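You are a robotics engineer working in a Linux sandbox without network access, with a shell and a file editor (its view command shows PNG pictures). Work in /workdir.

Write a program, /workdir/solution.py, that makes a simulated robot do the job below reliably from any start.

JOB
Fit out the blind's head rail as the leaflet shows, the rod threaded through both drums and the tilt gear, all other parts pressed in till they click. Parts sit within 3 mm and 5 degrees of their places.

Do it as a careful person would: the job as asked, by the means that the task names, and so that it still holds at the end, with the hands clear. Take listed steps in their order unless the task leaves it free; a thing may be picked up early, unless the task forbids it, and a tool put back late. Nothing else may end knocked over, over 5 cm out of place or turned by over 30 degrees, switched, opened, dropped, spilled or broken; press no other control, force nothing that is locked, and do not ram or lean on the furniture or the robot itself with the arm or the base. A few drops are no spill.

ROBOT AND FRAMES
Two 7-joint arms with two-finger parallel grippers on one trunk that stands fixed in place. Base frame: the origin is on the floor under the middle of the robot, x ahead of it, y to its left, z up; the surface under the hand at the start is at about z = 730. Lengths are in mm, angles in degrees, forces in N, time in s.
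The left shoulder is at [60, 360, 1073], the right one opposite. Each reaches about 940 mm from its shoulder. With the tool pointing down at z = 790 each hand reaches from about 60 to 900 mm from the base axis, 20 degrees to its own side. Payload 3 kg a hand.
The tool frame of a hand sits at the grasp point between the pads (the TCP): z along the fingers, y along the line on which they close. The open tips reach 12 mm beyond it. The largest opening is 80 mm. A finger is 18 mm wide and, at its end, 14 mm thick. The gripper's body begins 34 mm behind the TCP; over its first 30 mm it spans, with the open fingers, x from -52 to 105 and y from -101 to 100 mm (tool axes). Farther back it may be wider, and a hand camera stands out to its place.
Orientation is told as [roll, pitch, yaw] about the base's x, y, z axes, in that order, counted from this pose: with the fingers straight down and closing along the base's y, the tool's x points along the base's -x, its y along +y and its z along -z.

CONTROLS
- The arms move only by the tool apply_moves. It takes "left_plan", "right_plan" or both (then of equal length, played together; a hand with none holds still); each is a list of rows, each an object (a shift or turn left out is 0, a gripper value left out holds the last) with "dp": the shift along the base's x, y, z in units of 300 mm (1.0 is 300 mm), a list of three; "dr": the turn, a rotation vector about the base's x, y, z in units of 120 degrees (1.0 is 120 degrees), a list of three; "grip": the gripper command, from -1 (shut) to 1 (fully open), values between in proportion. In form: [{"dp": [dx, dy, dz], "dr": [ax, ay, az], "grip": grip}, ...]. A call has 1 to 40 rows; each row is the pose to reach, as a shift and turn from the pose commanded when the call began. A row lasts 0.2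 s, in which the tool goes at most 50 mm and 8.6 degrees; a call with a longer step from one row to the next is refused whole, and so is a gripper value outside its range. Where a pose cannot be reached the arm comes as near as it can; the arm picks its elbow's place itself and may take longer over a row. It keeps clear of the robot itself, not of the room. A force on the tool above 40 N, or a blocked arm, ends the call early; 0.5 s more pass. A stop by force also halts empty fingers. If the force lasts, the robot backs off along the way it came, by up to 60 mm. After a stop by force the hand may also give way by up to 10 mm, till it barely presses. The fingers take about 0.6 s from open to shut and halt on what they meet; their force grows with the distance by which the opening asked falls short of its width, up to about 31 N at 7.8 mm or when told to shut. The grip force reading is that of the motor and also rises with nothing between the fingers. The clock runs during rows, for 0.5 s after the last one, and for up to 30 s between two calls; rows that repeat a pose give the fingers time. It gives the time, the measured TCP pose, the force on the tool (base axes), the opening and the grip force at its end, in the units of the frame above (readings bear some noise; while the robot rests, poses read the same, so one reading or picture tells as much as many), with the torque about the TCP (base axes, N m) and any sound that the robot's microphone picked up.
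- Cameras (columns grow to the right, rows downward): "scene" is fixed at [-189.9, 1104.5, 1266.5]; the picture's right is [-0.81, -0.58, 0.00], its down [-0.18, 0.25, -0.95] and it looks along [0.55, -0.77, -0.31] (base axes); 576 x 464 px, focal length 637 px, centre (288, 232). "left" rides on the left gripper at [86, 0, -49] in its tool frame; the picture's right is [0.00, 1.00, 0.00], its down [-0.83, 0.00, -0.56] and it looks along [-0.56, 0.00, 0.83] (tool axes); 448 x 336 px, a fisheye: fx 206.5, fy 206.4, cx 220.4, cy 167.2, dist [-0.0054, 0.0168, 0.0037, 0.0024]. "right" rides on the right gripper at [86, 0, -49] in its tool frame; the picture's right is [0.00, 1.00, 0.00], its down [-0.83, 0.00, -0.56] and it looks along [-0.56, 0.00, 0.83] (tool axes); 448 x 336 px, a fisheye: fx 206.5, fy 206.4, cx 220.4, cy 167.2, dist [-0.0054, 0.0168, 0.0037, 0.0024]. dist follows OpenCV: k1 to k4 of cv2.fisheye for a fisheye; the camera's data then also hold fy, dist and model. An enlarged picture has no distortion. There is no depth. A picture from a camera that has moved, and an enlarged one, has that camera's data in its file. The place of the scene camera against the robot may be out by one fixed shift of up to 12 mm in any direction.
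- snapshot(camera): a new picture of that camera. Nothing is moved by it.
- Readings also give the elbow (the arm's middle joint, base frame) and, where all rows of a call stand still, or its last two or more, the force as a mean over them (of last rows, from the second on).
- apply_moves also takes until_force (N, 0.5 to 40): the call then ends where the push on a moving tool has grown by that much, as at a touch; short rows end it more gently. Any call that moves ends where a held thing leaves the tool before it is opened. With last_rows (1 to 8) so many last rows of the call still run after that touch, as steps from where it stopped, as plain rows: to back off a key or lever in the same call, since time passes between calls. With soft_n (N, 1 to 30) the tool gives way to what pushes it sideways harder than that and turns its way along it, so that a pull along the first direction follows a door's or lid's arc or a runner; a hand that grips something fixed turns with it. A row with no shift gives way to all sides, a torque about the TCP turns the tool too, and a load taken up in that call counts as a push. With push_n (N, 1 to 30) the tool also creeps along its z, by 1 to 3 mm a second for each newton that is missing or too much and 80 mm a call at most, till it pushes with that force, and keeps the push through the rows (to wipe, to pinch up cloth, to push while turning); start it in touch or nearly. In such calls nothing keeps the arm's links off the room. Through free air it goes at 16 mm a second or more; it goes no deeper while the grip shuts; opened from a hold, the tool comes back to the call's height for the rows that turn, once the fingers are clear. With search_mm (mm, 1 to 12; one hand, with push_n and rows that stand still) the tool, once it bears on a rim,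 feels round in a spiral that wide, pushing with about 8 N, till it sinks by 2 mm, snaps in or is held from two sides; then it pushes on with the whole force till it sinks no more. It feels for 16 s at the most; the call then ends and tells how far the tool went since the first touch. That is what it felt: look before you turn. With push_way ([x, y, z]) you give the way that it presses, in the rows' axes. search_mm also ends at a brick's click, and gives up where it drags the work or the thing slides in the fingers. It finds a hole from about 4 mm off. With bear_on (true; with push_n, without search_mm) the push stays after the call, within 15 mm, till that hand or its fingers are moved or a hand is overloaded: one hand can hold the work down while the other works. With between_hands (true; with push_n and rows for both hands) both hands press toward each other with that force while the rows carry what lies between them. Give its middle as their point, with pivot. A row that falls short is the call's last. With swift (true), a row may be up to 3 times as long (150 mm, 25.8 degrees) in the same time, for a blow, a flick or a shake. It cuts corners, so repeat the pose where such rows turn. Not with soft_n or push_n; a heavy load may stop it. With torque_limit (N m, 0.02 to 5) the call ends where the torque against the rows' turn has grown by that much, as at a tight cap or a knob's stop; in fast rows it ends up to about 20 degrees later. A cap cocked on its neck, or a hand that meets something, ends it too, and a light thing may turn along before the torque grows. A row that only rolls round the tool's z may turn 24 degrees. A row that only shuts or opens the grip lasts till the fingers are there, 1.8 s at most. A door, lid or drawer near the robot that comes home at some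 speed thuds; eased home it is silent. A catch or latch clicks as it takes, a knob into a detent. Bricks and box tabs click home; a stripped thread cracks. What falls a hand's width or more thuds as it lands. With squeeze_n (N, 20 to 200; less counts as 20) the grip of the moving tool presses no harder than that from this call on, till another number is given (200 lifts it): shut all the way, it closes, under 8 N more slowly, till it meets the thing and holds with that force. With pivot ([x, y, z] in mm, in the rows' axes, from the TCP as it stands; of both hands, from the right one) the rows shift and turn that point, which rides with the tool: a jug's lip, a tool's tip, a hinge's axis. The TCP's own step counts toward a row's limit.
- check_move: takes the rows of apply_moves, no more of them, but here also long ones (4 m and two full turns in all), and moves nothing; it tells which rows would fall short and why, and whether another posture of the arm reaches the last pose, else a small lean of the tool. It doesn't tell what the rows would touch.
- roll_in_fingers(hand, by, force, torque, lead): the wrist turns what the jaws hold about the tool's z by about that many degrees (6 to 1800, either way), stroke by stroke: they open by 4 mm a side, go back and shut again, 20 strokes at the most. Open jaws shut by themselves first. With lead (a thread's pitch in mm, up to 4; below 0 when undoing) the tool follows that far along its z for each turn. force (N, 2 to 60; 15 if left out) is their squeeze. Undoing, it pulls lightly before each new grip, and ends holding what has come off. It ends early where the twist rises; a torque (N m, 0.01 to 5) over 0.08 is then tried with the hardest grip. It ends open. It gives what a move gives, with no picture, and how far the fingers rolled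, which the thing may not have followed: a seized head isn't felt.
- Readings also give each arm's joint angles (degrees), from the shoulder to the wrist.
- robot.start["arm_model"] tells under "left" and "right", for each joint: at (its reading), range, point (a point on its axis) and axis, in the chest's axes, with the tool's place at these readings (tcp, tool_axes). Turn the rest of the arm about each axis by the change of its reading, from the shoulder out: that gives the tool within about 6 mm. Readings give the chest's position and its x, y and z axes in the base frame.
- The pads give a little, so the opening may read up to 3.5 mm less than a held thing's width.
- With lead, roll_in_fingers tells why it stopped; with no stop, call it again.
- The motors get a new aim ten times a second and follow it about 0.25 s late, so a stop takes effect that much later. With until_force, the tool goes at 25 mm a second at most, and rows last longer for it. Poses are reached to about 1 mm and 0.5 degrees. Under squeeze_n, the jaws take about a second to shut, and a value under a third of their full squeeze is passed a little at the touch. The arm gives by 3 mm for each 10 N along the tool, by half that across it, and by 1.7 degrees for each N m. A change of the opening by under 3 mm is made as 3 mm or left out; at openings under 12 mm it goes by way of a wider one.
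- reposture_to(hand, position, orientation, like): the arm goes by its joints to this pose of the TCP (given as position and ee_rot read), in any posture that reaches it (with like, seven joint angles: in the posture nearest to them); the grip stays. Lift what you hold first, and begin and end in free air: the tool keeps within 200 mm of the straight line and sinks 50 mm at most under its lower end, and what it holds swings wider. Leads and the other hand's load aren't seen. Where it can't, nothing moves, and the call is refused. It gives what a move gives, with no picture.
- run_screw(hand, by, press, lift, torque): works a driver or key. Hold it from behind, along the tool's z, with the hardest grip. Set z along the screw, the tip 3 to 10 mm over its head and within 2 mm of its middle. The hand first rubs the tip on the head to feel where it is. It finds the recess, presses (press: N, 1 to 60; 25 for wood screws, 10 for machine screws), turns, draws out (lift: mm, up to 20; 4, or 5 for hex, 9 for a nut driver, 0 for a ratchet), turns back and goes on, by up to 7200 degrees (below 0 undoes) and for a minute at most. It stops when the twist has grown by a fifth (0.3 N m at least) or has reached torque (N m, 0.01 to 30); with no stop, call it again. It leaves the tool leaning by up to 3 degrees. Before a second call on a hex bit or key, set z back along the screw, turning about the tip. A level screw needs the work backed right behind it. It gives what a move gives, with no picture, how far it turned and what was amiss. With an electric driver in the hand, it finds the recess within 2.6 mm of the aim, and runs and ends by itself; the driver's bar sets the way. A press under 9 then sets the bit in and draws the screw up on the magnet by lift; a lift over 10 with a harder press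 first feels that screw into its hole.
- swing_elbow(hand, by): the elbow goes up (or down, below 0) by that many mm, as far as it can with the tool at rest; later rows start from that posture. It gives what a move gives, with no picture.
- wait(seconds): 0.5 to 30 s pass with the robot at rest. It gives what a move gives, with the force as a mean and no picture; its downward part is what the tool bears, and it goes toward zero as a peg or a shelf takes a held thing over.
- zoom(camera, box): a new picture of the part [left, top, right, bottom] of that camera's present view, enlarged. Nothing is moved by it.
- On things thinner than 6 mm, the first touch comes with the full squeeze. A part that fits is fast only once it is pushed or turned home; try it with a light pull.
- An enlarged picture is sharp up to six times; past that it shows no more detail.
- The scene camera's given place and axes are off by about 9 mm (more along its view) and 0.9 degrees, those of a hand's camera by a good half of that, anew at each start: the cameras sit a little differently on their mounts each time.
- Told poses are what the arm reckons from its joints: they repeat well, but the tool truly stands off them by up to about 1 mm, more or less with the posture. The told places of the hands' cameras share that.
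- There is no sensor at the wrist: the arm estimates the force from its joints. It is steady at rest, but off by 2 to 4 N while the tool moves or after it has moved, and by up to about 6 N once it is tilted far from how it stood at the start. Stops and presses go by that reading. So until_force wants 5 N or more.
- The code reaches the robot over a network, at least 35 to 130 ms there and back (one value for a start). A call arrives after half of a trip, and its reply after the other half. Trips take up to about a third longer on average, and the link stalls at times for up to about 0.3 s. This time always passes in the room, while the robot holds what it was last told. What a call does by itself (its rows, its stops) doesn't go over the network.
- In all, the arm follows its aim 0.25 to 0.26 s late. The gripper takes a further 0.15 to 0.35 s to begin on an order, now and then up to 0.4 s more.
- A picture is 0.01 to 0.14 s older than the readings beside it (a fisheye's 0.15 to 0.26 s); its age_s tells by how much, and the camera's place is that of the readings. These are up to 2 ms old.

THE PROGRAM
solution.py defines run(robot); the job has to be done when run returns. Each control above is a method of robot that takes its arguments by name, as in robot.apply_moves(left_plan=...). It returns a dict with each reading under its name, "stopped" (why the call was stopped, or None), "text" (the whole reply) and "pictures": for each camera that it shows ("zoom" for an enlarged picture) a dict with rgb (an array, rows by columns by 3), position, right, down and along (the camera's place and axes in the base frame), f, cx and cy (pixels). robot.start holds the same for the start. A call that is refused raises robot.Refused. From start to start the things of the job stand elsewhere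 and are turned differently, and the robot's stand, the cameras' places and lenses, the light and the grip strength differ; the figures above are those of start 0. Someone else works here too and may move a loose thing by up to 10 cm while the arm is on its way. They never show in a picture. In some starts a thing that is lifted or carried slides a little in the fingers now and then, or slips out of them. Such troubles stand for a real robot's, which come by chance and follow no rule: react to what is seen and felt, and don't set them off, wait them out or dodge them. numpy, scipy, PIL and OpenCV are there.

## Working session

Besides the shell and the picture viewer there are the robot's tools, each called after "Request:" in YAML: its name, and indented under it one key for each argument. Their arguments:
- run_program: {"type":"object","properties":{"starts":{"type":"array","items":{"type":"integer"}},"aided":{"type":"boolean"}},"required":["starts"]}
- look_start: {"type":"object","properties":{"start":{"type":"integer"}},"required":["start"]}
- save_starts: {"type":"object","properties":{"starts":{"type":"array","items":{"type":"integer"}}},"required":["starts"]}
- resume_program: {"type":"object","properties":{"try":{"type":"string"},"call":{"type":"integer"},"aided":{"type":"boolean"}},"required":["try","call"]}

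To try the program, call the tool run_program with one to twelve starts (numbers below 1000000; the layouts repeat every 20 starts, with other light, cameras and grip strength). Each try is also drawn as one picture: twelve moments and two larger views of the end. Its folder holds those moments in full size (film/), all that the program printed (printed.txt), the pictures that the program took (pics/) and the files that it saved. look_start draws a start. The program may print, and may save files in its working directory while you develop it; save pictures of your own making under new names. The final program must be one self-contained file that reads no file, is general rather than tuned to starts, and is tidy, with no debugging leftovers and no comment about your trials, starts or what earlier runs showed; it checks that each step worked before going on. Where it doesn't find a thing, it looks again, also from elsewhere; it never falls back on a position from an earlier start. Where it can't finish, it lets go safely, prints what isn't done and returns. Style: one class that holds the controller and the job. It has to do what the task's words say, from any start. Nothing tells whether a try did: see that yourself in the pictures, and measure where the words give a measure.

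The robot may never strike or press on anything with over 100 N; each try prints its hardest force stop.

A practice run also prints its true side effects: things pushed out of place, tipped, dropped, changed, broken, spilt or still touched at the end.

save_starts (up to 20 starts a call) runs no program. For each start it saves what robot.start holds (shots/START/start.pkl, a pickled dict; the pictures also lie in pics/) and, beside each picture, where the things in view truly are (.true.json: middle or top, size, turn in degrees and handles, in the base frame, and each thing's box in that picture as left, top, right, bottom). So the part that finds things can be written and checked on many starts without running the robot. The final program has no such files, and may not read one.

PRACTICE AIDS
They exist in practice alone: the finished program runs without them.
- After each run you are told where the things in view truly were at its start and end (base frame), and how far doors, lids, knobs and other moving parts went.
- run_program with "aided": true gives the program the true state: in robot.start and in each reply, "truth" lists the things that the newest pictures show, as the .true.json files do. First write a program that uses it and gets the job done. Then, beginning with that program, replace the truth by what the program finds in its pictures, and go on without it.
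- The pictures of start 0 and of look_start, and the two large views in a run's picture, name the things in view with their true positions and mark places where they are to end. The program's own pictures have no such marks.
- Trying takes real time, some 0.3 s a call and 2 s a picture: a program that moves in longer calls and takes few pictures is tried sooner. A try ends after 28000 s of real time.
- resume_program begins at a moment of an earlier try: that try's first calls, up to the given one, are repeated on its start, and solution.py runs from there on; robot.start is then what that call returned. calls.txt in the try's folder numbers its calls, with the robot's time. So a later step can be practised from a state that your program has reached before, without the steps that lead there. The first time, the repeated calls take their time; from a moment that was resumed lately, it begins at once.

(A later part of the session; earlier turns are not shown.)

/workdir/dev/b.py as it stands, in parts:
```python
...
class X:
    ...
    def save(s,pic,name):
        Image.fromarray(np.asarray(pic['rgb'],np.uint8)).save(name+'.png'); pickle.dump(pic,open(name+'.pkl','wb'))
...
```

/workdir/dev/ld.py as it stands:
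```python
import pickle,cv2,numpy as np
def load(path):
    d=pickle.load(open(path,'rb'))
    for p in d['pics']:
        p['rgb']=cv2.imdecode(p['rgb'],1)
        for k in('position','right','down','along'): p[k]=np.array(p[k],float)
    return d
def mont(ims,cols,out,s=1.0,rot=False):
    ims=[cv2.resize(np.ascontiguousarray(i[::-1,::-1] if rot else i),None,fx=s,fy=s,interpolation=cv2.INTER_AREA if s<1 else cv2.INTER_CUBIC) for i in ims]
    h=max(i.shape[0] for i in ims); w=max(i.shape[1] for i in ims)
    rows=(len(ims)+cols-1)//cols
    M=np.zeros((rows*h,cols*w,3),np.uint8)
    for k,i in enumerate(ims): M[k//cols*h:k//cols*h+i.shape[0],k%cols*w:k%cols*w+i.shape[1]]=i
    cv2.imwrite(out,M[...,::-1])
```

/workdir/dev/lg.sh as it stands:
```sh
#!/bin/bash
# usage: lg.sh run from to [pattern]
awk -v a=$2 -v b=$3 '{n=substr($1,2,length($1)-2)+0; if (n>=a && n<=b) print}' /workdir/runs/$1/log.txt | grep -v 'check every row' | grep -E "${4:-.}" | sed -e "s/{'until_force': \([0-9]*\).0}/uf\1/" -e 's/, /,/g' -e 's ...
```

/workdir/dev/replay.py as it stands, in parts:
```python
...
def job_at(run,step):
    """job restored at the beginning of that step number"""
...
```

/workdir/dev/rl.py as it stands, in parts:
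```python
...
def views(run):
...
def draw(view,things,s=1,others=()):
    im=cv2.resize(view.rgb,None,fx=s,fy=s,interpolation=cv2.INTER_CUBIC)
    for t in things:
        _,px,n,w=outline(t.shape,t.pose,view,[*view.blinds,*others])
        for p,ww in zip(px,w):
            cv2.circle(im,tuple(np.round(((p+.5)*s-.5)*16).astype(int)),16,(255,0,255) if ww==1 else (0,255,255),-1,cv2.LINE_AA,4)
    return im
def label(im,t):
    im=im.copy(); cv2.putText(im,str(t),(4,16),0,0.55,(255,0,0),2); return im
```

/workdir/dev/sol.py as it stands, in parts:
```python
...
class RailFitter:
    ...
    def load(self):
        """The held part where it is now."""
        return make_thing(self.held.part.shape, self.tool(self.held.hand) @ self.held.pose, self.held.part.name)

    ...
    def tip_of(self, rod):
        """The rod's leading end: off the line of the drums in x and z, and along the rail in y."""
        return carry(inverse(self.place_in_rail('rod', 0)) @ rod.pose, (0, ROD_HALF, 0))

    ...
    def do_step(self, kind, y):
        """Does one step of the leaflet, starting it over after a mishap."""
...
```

View /workdir/dev/out/b.png

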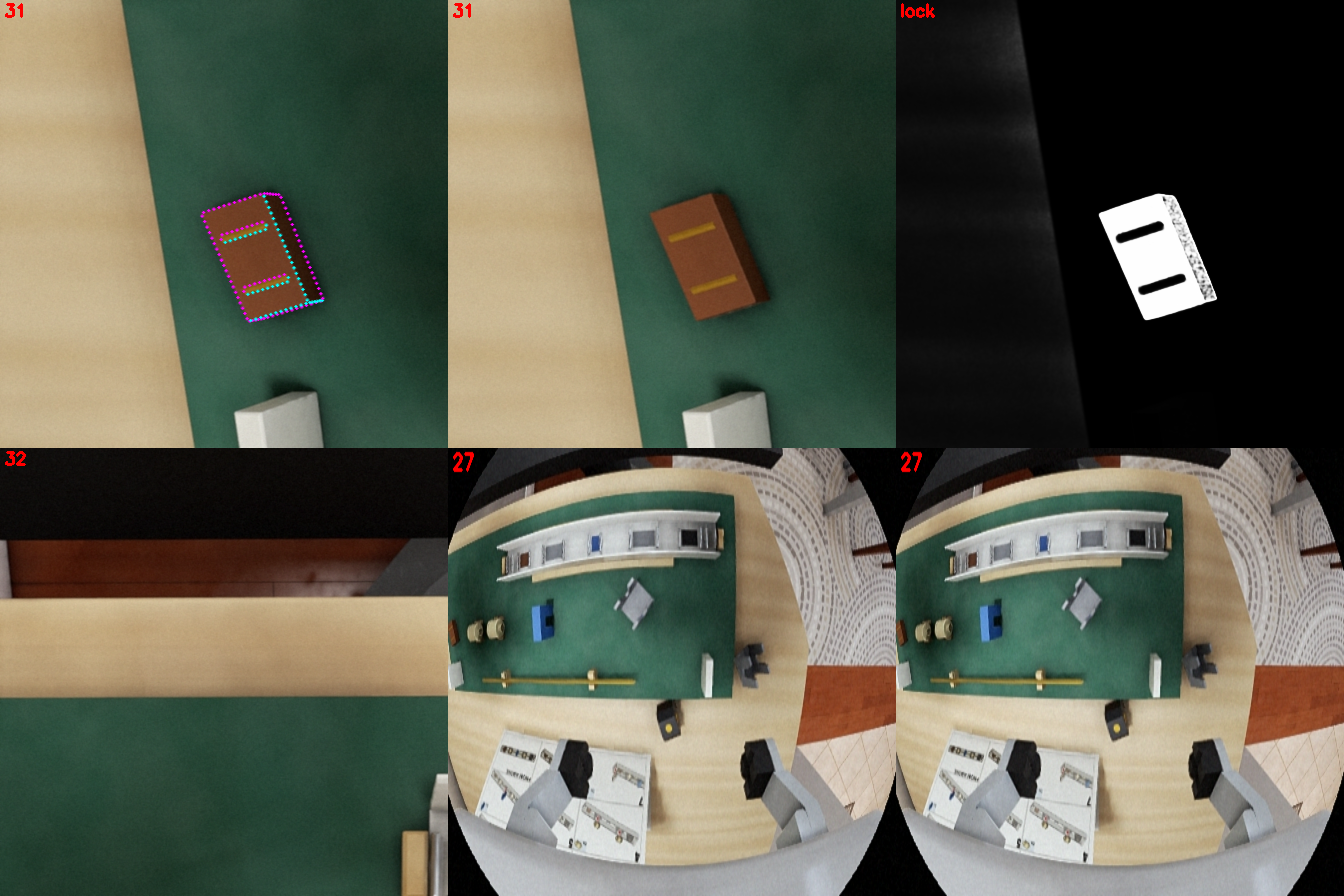

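```bash
cd /workdir && W=200 bash dev/lg.sh 018_start46 162 250 'STEP|t[0-9]|sight|PRINT|reposture|RAISED|rod_end|tip'
```

```text
[162] STEP rod 0
[163] t330.4 R n6 p[522.8,-106.8,880.6] r[0.1,2.6,0.1] F[0.8,-0.4,-2.2] o79.9 
[166] t334.0 R n13 p[544.8,-63.2,830.3] r[0.1,-0.3,90.1] F[1.9,1.1,-0.4] o30.2 
[167] rod_end -> 4.00 0.0s
[168] t336.6 R n2 p[540.6,-58.5,833.4] r[-0.1,0.2,89.5] F[1.9,0.0,-0.9] o24.3 
[169] t340.0 R n5 p[540.6,-60.0,778.8] r[-0.1,0.2,89.5] F[0.9,0.6,-0.5] o24.3 uf12 
[170] t341.4 R n2 p[540.5,-60.0,778.8] r[-0.1,0.2,89.5] F[0.7,0.3,-0.3] o5.9 
[171] t342.7 R n3 p[540.3,-59.9,849.8] r[-0.1,0.2,89.4] F[1.1,-0.2,-0.9] o5.9 
[172] reposture right [31.8,22.7,0.2,123.7,-0.9,33.7,-56.7] None
[173] reposture right [53.2,24.4,-20.8,123.6,14.8,34.2,-67.7] None
[174] reposture right [75.3,31.2,-42.9,122.2,33.8,38.8,-80.2] None
[175] reposture right [93.6,47.9,-63.9,119.4,57.4,52.0,-93.8] None
[176] t350.9 R n10 p[340.0,-280.0,825.9] r[0.1,0.1,89.7] F[1.0,-0.3,-1.1] o5.9 
[177] t353.9 L n11 p[526.2,107.2,886.4] r[-0.1,39.2,0.0] F[3.6,-2.7,-0.2] o79.7 
[179] rod_end -> -4.75 0.0s
[179] sight_rod tip [1.34,-142.85,42.12] held <[-1.0,-24.8,8.7] [-127.2,127.2,0.2]>
[180] t356.6 R n4 p[340.0,-277.3,813.0] r[-0.3,-0.1,90.2] F[1.1,0.2,-1.2] o5.9 uf12 
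[181] t357.7 L n2 p[527.0,107.4,887.1] r[-0.1,39.1,0.0] F[3.2,-2.5,0.6] o79.7 
[182] t359.9 R n8 p[339.7,-277.4,782.2] r[0.3,-0.3,90.1] F[1.1,-0.4,-0.4] o5.9 uf12 
[184] rod_end -> 1.00 0.0s
[184] sight_rod tip [-3.33,-138.9,1.41] held <[-2.0,-26.1,8.7] [126.1,-128.2,0.2]>
[185] t361.8 R n2 p[338.8,-277.7,783.2] r[0.1,0.2,89.1] F[1.0,0.1,-0.1] o5.9 uf12 
[187] rod_end -> -3.75 0.0s
[187] sight_rod tip [-0.6,-143.82,-6.75] held <[-1.7,-21.9,7.8] [-125.3,127.5,2.0]>
[188] t363.6 R n2 p[339.4,-274.6,781.4] r[-0.3,-1.9,88.7] F[1.1,0.0,-1.0] o5.9 uf12 
[190] rod_end -> 0.00 0.0s
[190] sight_rod tip [1.76,-140.45,0.64] held <[-1.7,-21.8,7.6] [-125.4,127.5,1.9]>
[191] t366.0 R n4 p[338.6,-264.6,781.8] r[0.2,-1.6,89.2] F[0.5,0.3,-0.9] o5.9 uf12 
[192] t367.0 R n2 p[339.1,-263.5,781.5] r[0.2,-1.6,89.2] F[0.5,-0.2,-0.3] o5.9 
[193] t368.0 R n2 p[339.7,-264.4,781.4] r[0.2,-1.6,89.2] F[0.7,0.5,0.2] o5.9 
[194] t369.0 R n2 p[338.0,-263.9,781.1] r[-0.3,-1.8,88.7] F[1.2,0.6,-0.5] o5.9 
[195] t370.5 R n9 p[338.4,-256.3,781.5] r[-0.3,-1.8,88.7] F[1.3,-0.4,-1.6] o5.9 uf12 stopped in row 4 (right hand): force changed by as much as was asked; the commanded pose now lies on the row's
[196] t371.6 R n3 p[338.8,-263.4,781.9] r[0.4,-1.9,89.2] F[0.8,1.6,-1.8] o5.9 uf12 
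[197] t372.6 R n2 p[339.1,-264.3,781.5] r[0.2,-1.4,89.2] F[1.1,0.5,-1.6] o5.9 
[198] t373.6 R n2 p[338.9,-264.3,781.3] r[-0.3,-1.6,88.7] F[1.3,0.7,-1.7] o5.9 
[199] t374.6 R n2 p[338.9,-264.5,782.3] r[0.0,-2.0,89.2] F[1.3,0.7,-1.2] o5.9 
[200] t377.0 R n14 p[339.3,-248.3,782.0] r[0.4,-1.7,88.8] F[1.8,-2.1,-0.4] o5.9 uf13 stopped in row 9 (right hand): force changed by as much as was asked; the commanded pose now lies on the row's
[201] t378.6 R n5 p[339.2,-263.6,781.1] r[-0.1,-1.9,88.9] F[0.9,0.0,-0.7] o5.9 uf12 
[202] t379.6 R n2 p[339.7,-264.2,781.8] r[0.4,-1.6,88.4] F[0.6,-0.1,-1.2] o5.9 
[203] t380.6 R n2 p[338.3,-264.0,781.9] r[-0.1,-1.8,88.9] F[1.3,0.3,-0.9] o5.9 
[204] t381.6 R n2 p[339.0,-264.1,781.5] r[-0.1,-1.8,88.4] F[1.3,0.7,-0.9] o5.9 
[205] t384.0 R n14 p[338.9,-247.7,781.6] r[-0.1,-1.7,88.5] F[-0.2,-1.8,-1.5] o5.9 uf14 stopped in row 9 (right hand): force changed by as much as was asked; the commanded pose now lies on the row's
[206] t385.6 R n5 p[339.2,-263.8,781.6] r[0.2,-1.5,89.6] F[1.1,-0.8,-1.1] o5.9 uf12 
[207] t386.6 R n2 p[339.2,-263.7,781.6] r[0.2,-1.5,89.6] F[1.1,-0.8,-0.8] o5.9 
[208] t387.6 R n2 p[338.7,-265.2,781.5] r[-0.2,-1.6,89.1] F[1.0,-0.5,-1.3] o5.9 
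[209] t388.5 R n2 p[339.1,-263.9,781.1] r[0.0,-2.1,89.6] F[0.9,-0.8,-1.3] o5.9 
[210] t391.1 R n14 p[338.8,-245.9,781.4] r[0.1,-1.9,89.4] F[-0.2,-0.6,-2.1] o5.9 uf15 stopped in row 10 (right hand): force changed by as much as was asked; the commanded pose now lies on the row'
[211] t392.6 R n5 p[339.2,-264.9,781.7] r[0.4,-1.1,88.9] F[1.4,0.6,-0.9] o5.9 uf12 
[212] t393.6 R n2 p[338.6,-264.0,781.6] r[-0.3,-0.9,88.9] F[1.2,-0.2,-0.9] o5.9 
[213] t394.6 R n2 p[339.7,-263.4,782.0] r[-0.1,-1.3,89.5] F[0.7,-0.6,-0.5] o5.9 
[214] t395.6 R n2 p[338.6,-264.0,781.6] r[0.3,-1.0,88.9] F[0.5,-0.6,-1.2] o5.9 
[215] t399.0 R n14 p[339.3,-227.6,781.5] r[0.2,-1.7,88.8] F[1.2,-0.9,-0.2] o5.9 uf16 
[216] t401.1 L n6 p[526.4,297.1,886.7] r[-0.1,39.1,0.0] F[2.3,-2.3,0.9] o79.7 
[217] t405.9 R n30 p[340.1,-135.8,784.5] r[0.0,-1.5,88.4] F[1.8,-0.1,0.6] o5.9 uf12 stopped in row 21 (right hand): force changed by as much as was asked; the commanded pose now lies on the row'
[219] rod_end -> -3.50 0.0s
[219] sight_rod tip [4.75,-8.1,29.33] held <[-2.3,-16.0,7.4] [123.7,-125.5,5.6]>
[220] t409.1 R n13 p[340.8,-114.5,786.3] r[-0.3,0.9,88.4] F[1.0,-0.1,1.1] o5.9 uf12 stopped in row 7 (right hand): force changed by as much as was asked; the commanded pose now lies on the row's
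[222] rod_end -> 2.75 0.0s
[222] sight_rod tip [6.36,14.28,34.74] held <[-2.4,-17.5,7.2] [122.3,-123.5,9.0]>
[223] t411.7 R n9 p[341.2,-105.4,787.2] r[-0.3,2.9,88.3] F[1.3,1.6,3.9] o5.9 uf12 stopped in row 4 (right hand): force changed by as much as was asked; the commanded pose now lies on the row's
[225] rod_end -> 2.50 0.0s
[225] sight_rod tip [7.13,24.42,36.76] held <[-2.7,-18.6,7.2] [121.0,-122.3,11.3]>
[226] t414.1 R n9 p[340.9,-101.6,787.5] r[0.0,4.6,88.3] F[1.5,2.7,0.8] o6.2 uf12 stopped in row 3 (right hand): force changed by as much as was asked; the commanded pose now lies on the row's
[227] t415.1 R n2 p[340.5,-74.1,787.8] r[-0.2,10.7,88.8] F[2.9,-8.9,23.3] o6.2 
[228] t416.1 R n2 p[340.0,-72.7,786.8] r[-0.1,10.6,88.9] F[0.3,1.2,2.1] o6.2 stopped in row 2 (right hand): force passed its limit at 40 N (the readings are from after the stop); the comm
[228] PRINT tilt rod: the right hand was stopped: stopped in row 2 (right hand): the force on the tool passed its limit at 40 N (the readings are from after the stop); the commanded pose is now the me
[229] t417.1 R n2 p[340.0,-72.6,786.8] r[-0.1,10.6,88.9] F[0.2,0.6,1.9] o6.5 
[230] t419.3 L n7 p[579.5,510.5,1039.9] r[0.1,0.2,0.0] F[0.3,1.7,1.0] o79.7 
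[231] t420.5 R n3 p[339.7,-72.8,850.6] r[-0.1,10.7,89.0] F[0.3,0.2,-0.3] o6.5 
[232] reposture right [129.8,24.6,-75.7,149.2,29.8,37.4,-61.2] None
[233] reposture right [116.0,10.9,-65.8,151.0,6.3,32.6,-44.6] None
[234] reposture right [91.9,6.0,-43.5,150.9,-4.8,32.6,-36.5] None
[235] reposture right [73.1,4.8,-25.4,150.9,-8.8,32.8,-33.7] None
[236] reposture right [53.3,4.4,-6.2,150.8,-11.8,33.1,-31.5] None
[237] t429.1 R n6 p[539.0,-51.1,831.2] r[0.3,11.1,88.9] F[-1.0,1.5,-1.3] o6.2 
[238] t430.1 R n2 p[537.3,-50.6,832.3] r[-0.2,10.9,88.8] F[-0.7,1.0,-2.0] o6.2 
[239] t432.9 R n3 p[539.2,-51.4,783.3] r[-0.2,11.0,89.5] F[2.9,-1.5,0.1] o6.2 uf12 
[240] t434.3 R n4 p[538.8,-50.5,778.1] r[-0.1,11.1,89.4] F[4.1,0.8,0.9] o6.2 uf12 
[241] t435.5 R n2 p[537.9,-51.0,777.1] r[-0.1,11.0,88.4] F[1.1,-0.4,0.0] o16.2 
[242] t437.3 R n6 p[537.9,-40.0,831.6] r[-0.1,11.1,88.4] F[1.9,0.8,-0.5] o16.2 
[243] t440.7 R n14 p[518.4,-102.5,888.9] r[0.2,1.9,0.0] F[1.4,0.4,-0.9] o79.9 
[246] t444.3 R n13 p[541.0,-58.8,833.8] r[-0.2,0.6,89.4] F[0.0,-0.5,0.2] o29.7 
[247] rod_end -> 5.50 0.0s
[248] t447.7 R n2 p[539.9,-53.3,833.1] r[0.2,0.5,89.7] F[1.2,-0.6,-0.3] o23.8 
[249] t451.1 R n5 p[539.0,-53.3,779.2] r[0.2,0.5,89.2] F[0.1,1.6,0.2] o23.8 uf12 
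[250] t452.5 R n2 p[539.4,-53.5,779.2] r[0.2,0.5,89.5] F[1.8,0.8,-0.5] o5.9 
```

```bash
cd /workdir/dev && cat > t15.py <<'E'
from rl import *
import PIL.Image as I
run=sys.argv[1]; ids=list(map(int,sys.argv[2:]))
V,st,L=views(run)
ims=[label(cv2.resize(V[i].rgb,(448,448)),i) for i in ids if i in V]
while len(ims)%4: ims.append(0*ims[0])
I.fromarray(np.vstack([np.hstack(ims[k:k+4]) for k in range(0,len(ims),4)])).save('out/b.png')
E
python3 t15.py 018_start46 183 184 186 187 189 190 218 219
```

```text
(no output)
```

View /workdir/dev/out/b.png

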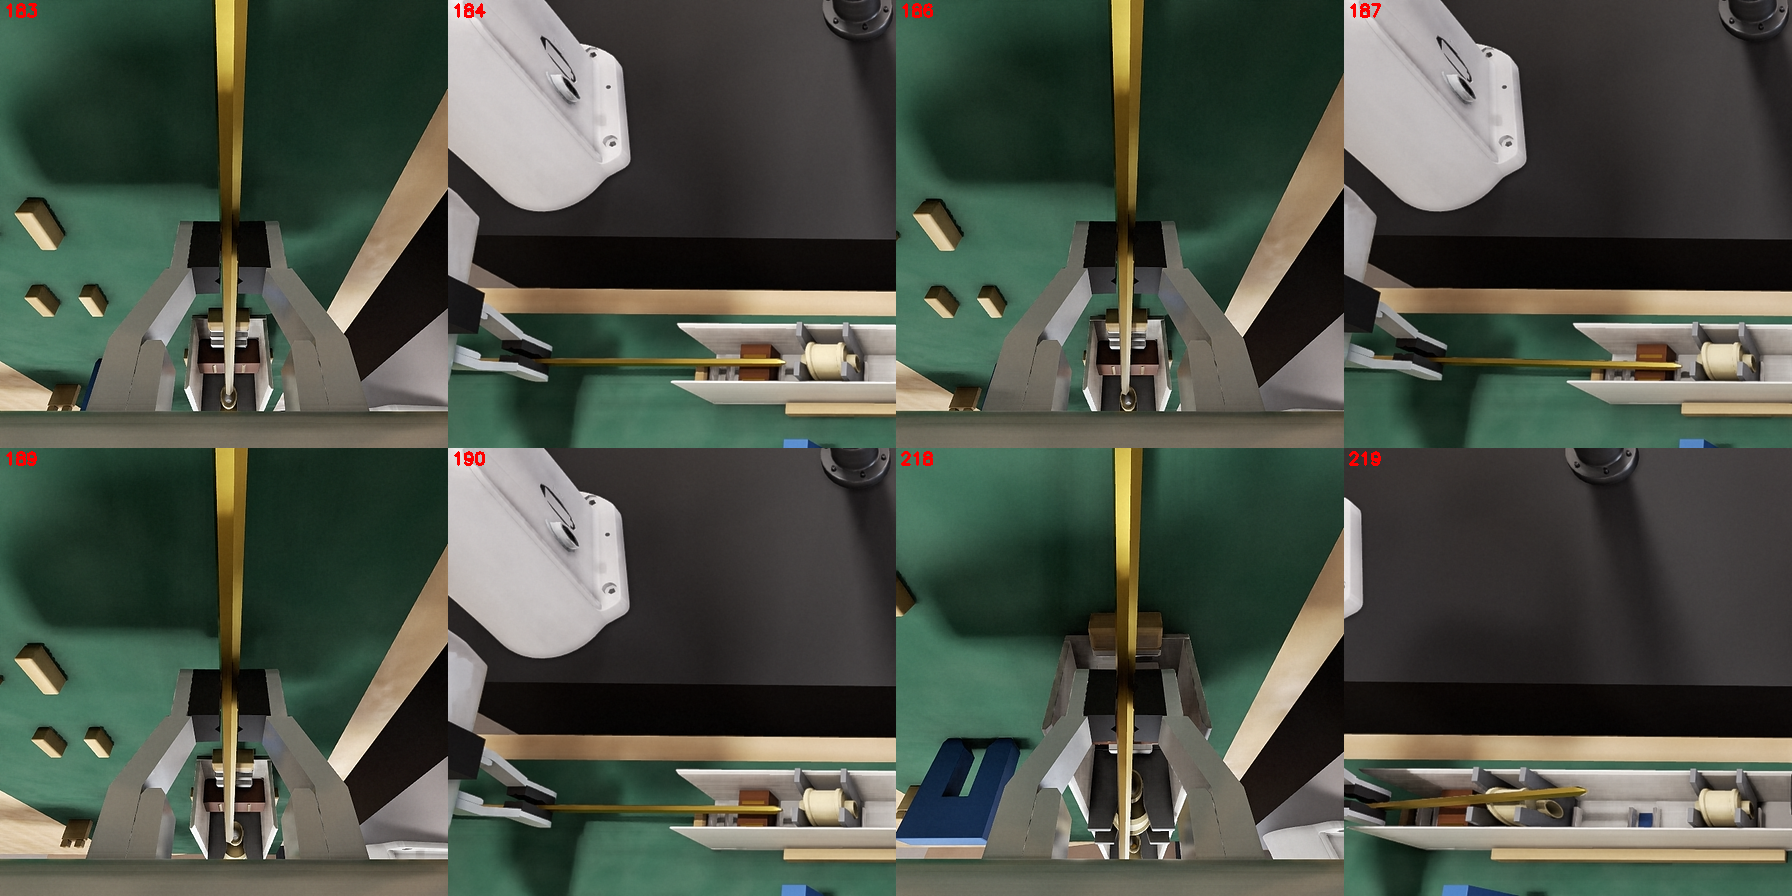

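```bash
cd /workdir && for d in runs/018_start4[346] runs/018_start5* runs/017_start2[358] runs/014*; do echo $d; grep -E "sight_rod" $d/log.txt | sed -e 's/sight_rod tip//' -e 's/, /,/g' | cut -c1-100; done 2>/dev/null | head -120
```

```text
runs/018_start43
[166]  [-1.46,-142.71,43.24] held <[0.4,-24.2,9.5] [127.1,-127.1,0.3]>
[171]  [1.89,-139.0,-0.09] held <[0.5,-25.4,10.1] [127.1,-127.0,0.4]>
[174]  [-0.59,-140.19,-2.22] held <[0.9,-24.5,10.1] [127.2,-127.0,0.4]>
[177]  [-0.52,-139.5,1.14] held <[1.0,-25.3,10.1] [127.2,-127.0,0.4]>
[186]  [1.87,49.2,1.36] held <[0.7,-25.0,10.1] [127.1,-126.9,0.6]>
[189]  [0.27,49.8,-0.61] held <[0.3,-24.6,9.9] [127.1,-127.0,0.5]>
runs/018_start44
[192]  [1.73,-144.71,41.45] held <[-0.4,-22.7,8.8] [-127.2,126.9,0.6]>
[197]  [0.41,-138.71,-1.17] held <[-1.4,-24.1,8.3] [-126.9,126.9,0.9]>
[206]  [-1.1,50.07,0.94] held <[-1.4,-24.0,9.3] [-127.2,127.1,0.4]>
runs/018_start46
[179]  [1.34,-142.85,42.12] held <[-1.0,-24.8,8.7] [-127.2,127.2,0.2]>
[184]  [-3.33,-138.9,1.41] held <[-2.0,-26.1,8.7] [126.1,-128.2,0.2]>
[187]  [-0.6,-143.82,-6.75] held <[-1.7,-21.9,7.8] [-125.3,127.5,2.0]>
[190]  [1.76,-140.45,0.64] held <[-1.7,-21.8,7.6] [-125.4,127.5,1.9]>
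[219]  [4.75,-8.1,29.33] held <[-2.3,-16.0,7.4] [123.7,-125.5,5.6]>
[222]  [6.36,14.28,34.74] held <[-2.4,-17.5,7.2] [122.3,-123.5,9.0]>
[225]  [7.13,24.42,36.76] held <[-2.7,-18.6,7.2] [121.0,-122.3,11.3]>
[258]  [1.34,-144.26,40.39] held <[-0.6,-23.0,10.0] [-127.2,127.1,0.4]>
[263]  [-3.18,-139.69,-5.07] held <[-1.6,-23.9,9.2] [-125.4,127.5,1.9]>
[266]  [1.15,-142.67,-0.6] held <[-1.8,-21.3,9.3] [-125.4,127.5,1.8]>
[295]  [6.13,0.96,30.45] held <[-2.5,-16.2,9.2] [123.6,-125.2,6.0]>
[327]  [0.69,-145.15,43.44] held <[-0.3,-22.2,8.1] [127.3,-127.1,0.1]>
[332]  [1.07,-138.11,0.67] held <[-0.2,-23.6,8.4] [127.4,-126.8,0.4]>
[341]  [0.16,50.36,-0.57] held <[-1.1,-24.3,9.0] [127.2,-127.0,0.4]>
runs/018_start50
[179]  [-0.12,-155.27,45.88] held <[-0.9,-11.8,8.0] [126.8,-127.4,0.4]>
[184]  [0.51,-149.99,-0.85] held <[-0.6,-2.1,6.9] [127.0,-127.3,0.2]>
[193]  [0.52,58.72,-1.0] held <[0.4,-11.6,7.0] [-127.1,127.4,0.1]>
runs/018_start51
[175]  [-0.72,-142.1,39.69] held <[1.5,-24.6,8.5] [-127.0,126.7,1.0]>
[180]  [-0.63,-140.12,-0.84] held <[2.0,-24.3,9.3] [-127.0,126.7,1.0]>
[189]  [0.64,49.44,-2.08] held <[1.4,-23.5,10.3] [-127.2,126.5,1.0]>
[192]  [-0.08,52.17,2.79] held <[1.3,-26.0,10.6] [-127.7,126.5,0.4]>
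[195]  [0.03,49.57,-1.57] held <[1.3,-25.3,10.8] [-127.4,126.6,0.6]>
runs/017_start23
[176]  [0.89,-142.25,39.93] held <[0.3,-24.8,8.5] [-127.3,126.9,0.5]>
[181]  [-1.01,-137.9,-0.75] held <[0.8,-26.5,8.5] [-127.2,126.7,0.7]>
[190]  [0.72,47.41,-2.29] held <[1.0,-23.8,9.8] [-127.2,126.6,0.8]>
[193]  [1.08,52.81,0.07] held <[1.1,-26.7,10.7] [-127.3,126.9,0.4]>
runs/017_start25
[174]  [1.79,-140.35,44.39] held <[-2.0,-26.9,6.2] [-127.0,127.4,0.3]>
[179]  [2.6,-138.04,-0.13] held <[-1.8,-29.0,7.0] [127.4,-127.2,-0.0]>
[182]  [-1.81,-139.34,-1.13] held <[-1.8,-29.6,7.8] [-127.2,127.3,0.0]>
[185]  [1.32,-139.6,0.45] held <[-1.8,-30.4,7.3] [-127.3,127.2,0.1]>
[194]  [-0.81,46.73,2.52] held <[-1.4,-27.6,7.7] [127.2,-126.9,0.4]>
[197]  [-0.56,50.02,1.27] held <[-1.4,-27.5,7.7] [127.2,-126.9,0.5]>
runs/017_start28
[171]  [-1.53,-143.47,41.71] held <[0.2,-23.5,9.6] [127.1,-127.3,0.1]>
[176]  [1.22,-138.8,0.89] held <[0.4,-24.5,9.8] [127.1,-127.2,0.1]>
[179]  [-1.09,-140.53,-1.57] held <[0.8,-24.4,10.4] [127.1,-127.4,-0.0]>
[182]  [-0.35,-140.44,0.19] held <[0.8,-23.5,10.0] [127.1,-127.3,0.1]>
[191]  [-0.17,49.94,-1.88] held <[0.8,-23.4,10.5] [-127.1,127.3,0.2]>
[194]  [0.54,50.07,0.37] held <[0.8,-22.8,10.5] [-127.2,127.3,0.2]>
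runs/014_start0
[186]  [0.5,-141.35,43.53] held <[-1.5,-26.0,5.5] [-126.6,127.2,0.9]>
[191]  [0.95,-137.46,-1.33] held <[-0.7,-28.1,5.6] [-127.0,127.0,0.6]>
[194]  [0.06,-139.26,1.75] held <[-0.2,-28.7,6.0] [-127.0,127.0,0.7]>
[197]  [-0.09,-140.71,-0.72] held <[-0.5,-28.6,6.0] [-126.9,127.1,0.6]>
[206]  [0.51,49.65,1.28] held <[-0.6,-28.2,6.7] [-127.4,127.0,0.2]>
runs/014_start1
[177]  [0.05,-142.92,40.49] held <[-0.2,-23.9,9.4] [-127.1,127.0,0.5]>
[182]  [-0.87,-139.57,0.97] held <[0.3,-24.0,10.4] [-127.4,126.9,0.4]>
[188]  [0.77,52.77,-0.21] held <[-0.0,-26.7,10.5] [-127.2,126.9,0.4]>
runs/014_start13
[186]  [-0.87,-143.21,42.67] held <[0.4,-24.4,8.9] [-126.9,127.2,0.5]>
[191]  [-0.7,-139.33,-1.76] held <[1.3,-25.1,9.8] [-127.2,127.1,0.3]>
[194]  [1.75,-140.98,-0.04] held <[1.1,-23.9,10.0] [-127.3,127.0,0.3]>
[197]  [-1.17,-138.39,1.85] held <[1.4,-25.1,10.5] [-127.4,127.2,0.0]>
[206]  [1.01,49.65,-0.82] held <[1.2,-25.1,10.6] [-127.2,127.3,0.1]>
runs/014_start17
[201]  [0.98,-141.15,42.01] held <[0.1,-25.9,6.9] [-126.9,127.0,0.7]>
[206]  [1.16,-140.19,-0.04] held <[0.5,-25.8,7.4] [-127.2,127.0,0.5]>
[215]  [0.79,49.98,-0.23] held <[0.5,-25.8,8.9] [-127.5,127.0,0.1]>
```

```bash
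cd /workdir/dev && W=200 bash lg.sh 018_start46 182 190 'register|rod_end|sight'; W=200 bash lg.sh 018_start46 261 266 'register|rod_end|sight'; W=200 bash lg.sh 018_start46 330 333 'register|rod_end|sight'; cat t13.py | head -50
```

```text
[184] register -> <[0.9,-1.0,0.0] [-0.0,0.0,0.1]> 0.3s
[184] register -> <[0.4,1.9,1.2] [0.1,0.1,-0.1]> 0.3s
[184] rod_end -> 1.00 0.0s
[184] sight_rod tip [-3.33,-138.9,1.41] held <[-2.0,-26.1,8.7] [126.1,-128.2,0.2]>
[187] register -> <[0.7,-1.2,0.0] [-0.0,0.0,0.1]> 0.2s
[187] register -> <[0.5,1.9,1.1] [0.1,0.1,-0.1]> 0.2s
[187] rod_end -> -3.75 0.0s
[187] sight_rod tip [-0.6,-143.82,-6.75] held <[-1.7,-21.9,7.8] [-125.3,127.5,2.0]>
[190] register -> <[0.7,-1.7,-0.3] [-0.0,-0.0,0.1]> 0.3s
[190] register -> <[0.5,2.0,1.1] [0.1,0.1,-0.1]> 0.3s
[190] rod_end -> 0.00 0.0s
[190] sight_rod tip [1.76,-140.45,0.64] held <[-1.7,-21.8,7.6] [-125.4,127.5,1.9]>
[263] register -> <[0.7,-2.0,-0.1] [-0.0,-0.0,0.1]> 0.3s
[263] register -> <[0.1,0.9,1.2] [0.1,0.1,-0.1]> 0.3s
[263] rod_end -> 1.50 0.0s
[263] sight_rod tip [-3.18,-139.69,-5.07] held <[-1.6,-23.9,9.2] [-125.4,127.5,1.9]>
[266] register -> <[0.6,-2.1,-0.3] [-0.0,0.0,0.1]> 0.3s
[266] register -> <[-0.2,1.5,1.5] [0.1,0.1,-0.1]> 0.3s
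[266] rod_end -> -1.25 0.0s
[266] sight_rod tip [1.15,-142.67,-0.6] held <[-1.8,-21.3,9.3] [-125.4,127.5,1.8]>
[332] register -> <[0.8,-2.0,-0.2] [-0.0,0.0,0.1]> 0.2s
[332] register -> <[0.5,1.2,1.3] [0.1,0.1,-0.1]> 0.2s
[332] rod_end -> 2.50 0.0s
[332] sight_rod tip [1.07,-138.11,0.67] held <[-0.2,-23.6,8.4] [127.4,-126.8,0.4]>
from rl import *
V,st,L=views(sys.argv[1])
mont([label(cv2.resize(V[i].rgb,(600,600),interpolation=cv2.INTER_CUBIC),i) for i in V],2,'out/b.png')
```

```bash
cd /workdir/dev && cat > t16.py <<'E'
from replay import *
import PIL.Image as I
run=sys.argv[1]; want=list(map(int,sys.argv[2:]))
job=job_at(run,7); P=job.robot
caps=[]
z=job.zoom
def zoom(*a):
    v=z(*a); caps.append(v); return v
job.zoom=zoom
s=job.sight_rod; ims=[]
def sight():
    s(); print(P.i,job.tip_of(job.load()).round(2))
    if P.i in want:
        for v in caps[-2:]:
            ims.append(label(draw(v,[job.load(),job.rail,*job.fitted],2,[job.load()]),P.i))
job.sight_rod=sight
try: job.do_step('rod',0)
except Done as e: print('done',e)
I.fromarray(np.vstack([np.hstack(ims[k:k+2]) for k in range(0,len(ims),2)])).save('out/b.png')
E
python3 t16.py 018_start46 184 187
```

```text
179 [   1.34 -142.85   42.12]
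184 [  -3.33 -138.9     1.41]
187 [  -0.6  -143.82   -6.75]
190 [   1.76 -140.45    0.64]
219 [ 4.75 -8.1  29.33]
222 [ 6.36 14.28 34.74]
225 [ 7.13 24.42 36.76]
tilt rod: the right hand was stopped: stopped in row 2 (right hand): the force on the tool passed its limit at 40 N (the readings are from after the stop); the commanded pose is now the measured one
258 [   1.34 -144.26   40.39]
263 [  -3.18 -139.69   -5.07]
266 [   1.15 -142.67   -0.6 ]
295 [ 6.13  0.96 30.45]
tilt rod: it does not show where it is held
327 [   0.69 -145.15   43.44]
332 [   1.07 -138.11    0.67]
341 [ 0.16 50.36 -0.57]
```

View /workdir/dev/out/b.png

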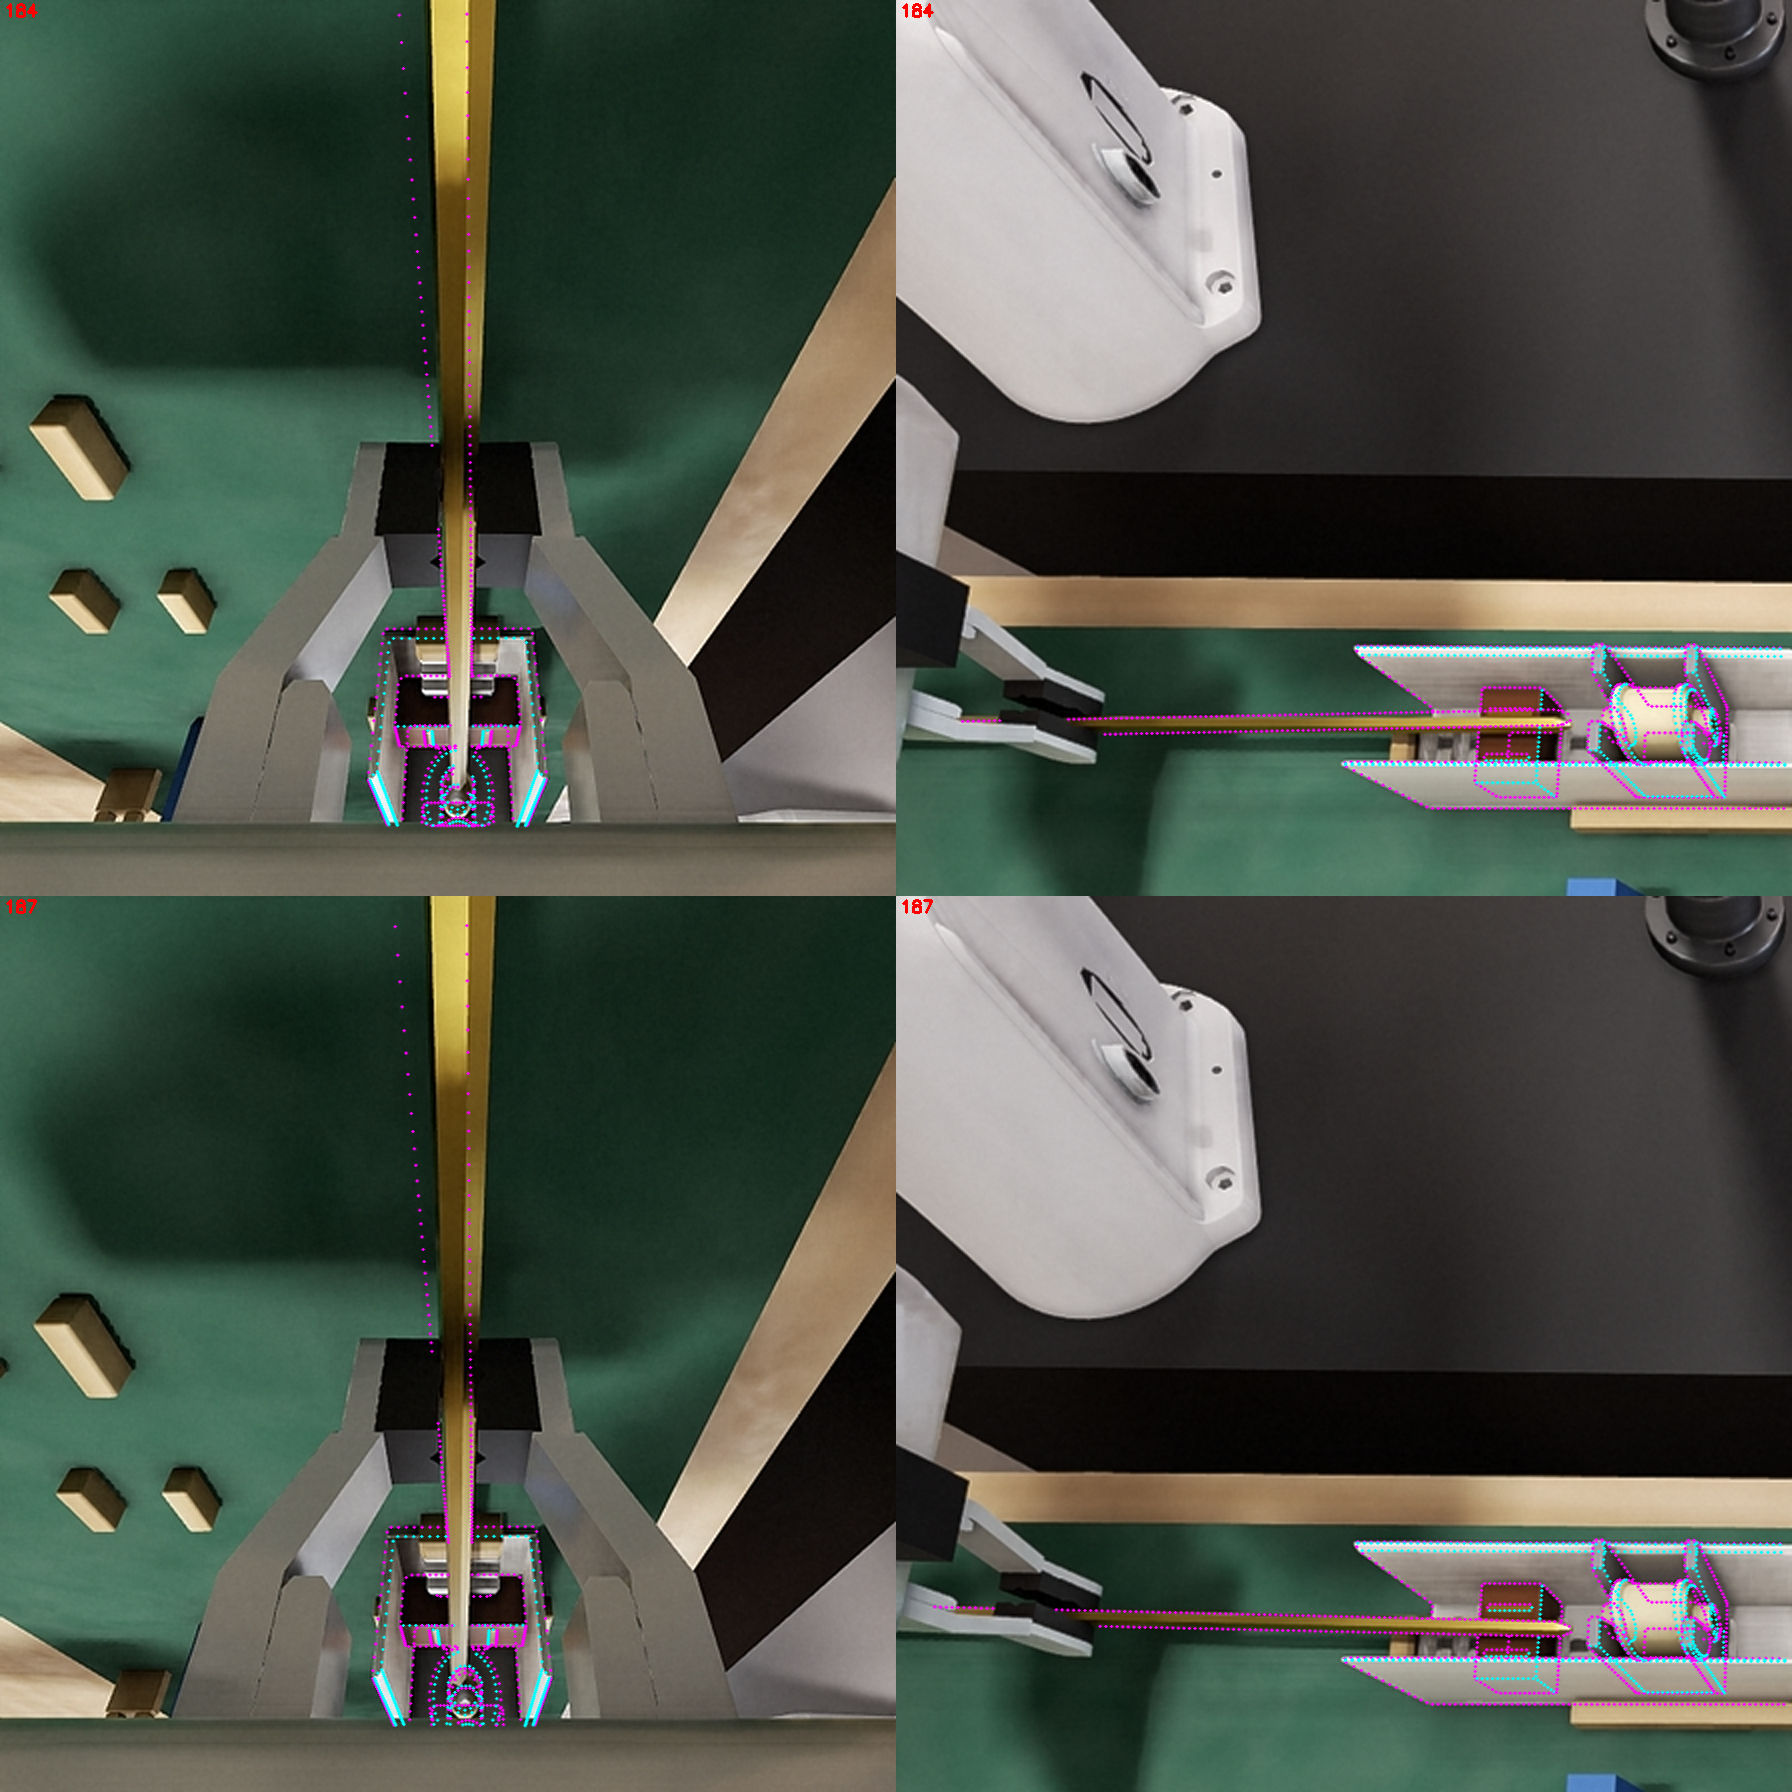

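```bash
cd /workdir/dev && W=200 bash lg.sh 018_start50 167 217 'rod_end|sight|tip|stopped' ; python3 t16.py 018_start50 184 193
```

```text
[172] rod_end -> -2.00 0.0s
[179] rod_end -> -17.50 0.0s
[179] sight_rod tip [-0.12,-155.27,45.88] held <[-0.9,-11.8,8.0] [126.8,-127.4,0.4]>
[184] rod_end -> -10.25 0.0s
[184] sight_rod tip [0.51,-149.99,-0.85] held <[-0.6,-2.1,6.9] [127.0,-127.3,0.2]>
[193] rod_end -> 8.75 0.0s
[193] sight_rod tip [0.52,58.72,-1.0] held <[0.4,-11.6,7.0] [-127.1,127.4,0.1]>
[209] rod_end -> 10.75 0.0s
[209] threaded_tip -> 211.62 0.4s
[211] rod_end -> -0.00 0.0s
[211] threaded_tip -> 211.13 0.4s
[213] rod_end -> -0.25 0.0s
[213] threaded_tip -> 208.59 0.5s
[217] rod_end -> 1.25 0.0s
[217] threaded_tip -> 210.25 0.3s
179 [-1.2000e-01 -1.5527e+02  4.5880e+01]
184 [   0.51 -149.99   -0.85]
193 [ 0.52 58.72 -1.  ]
```

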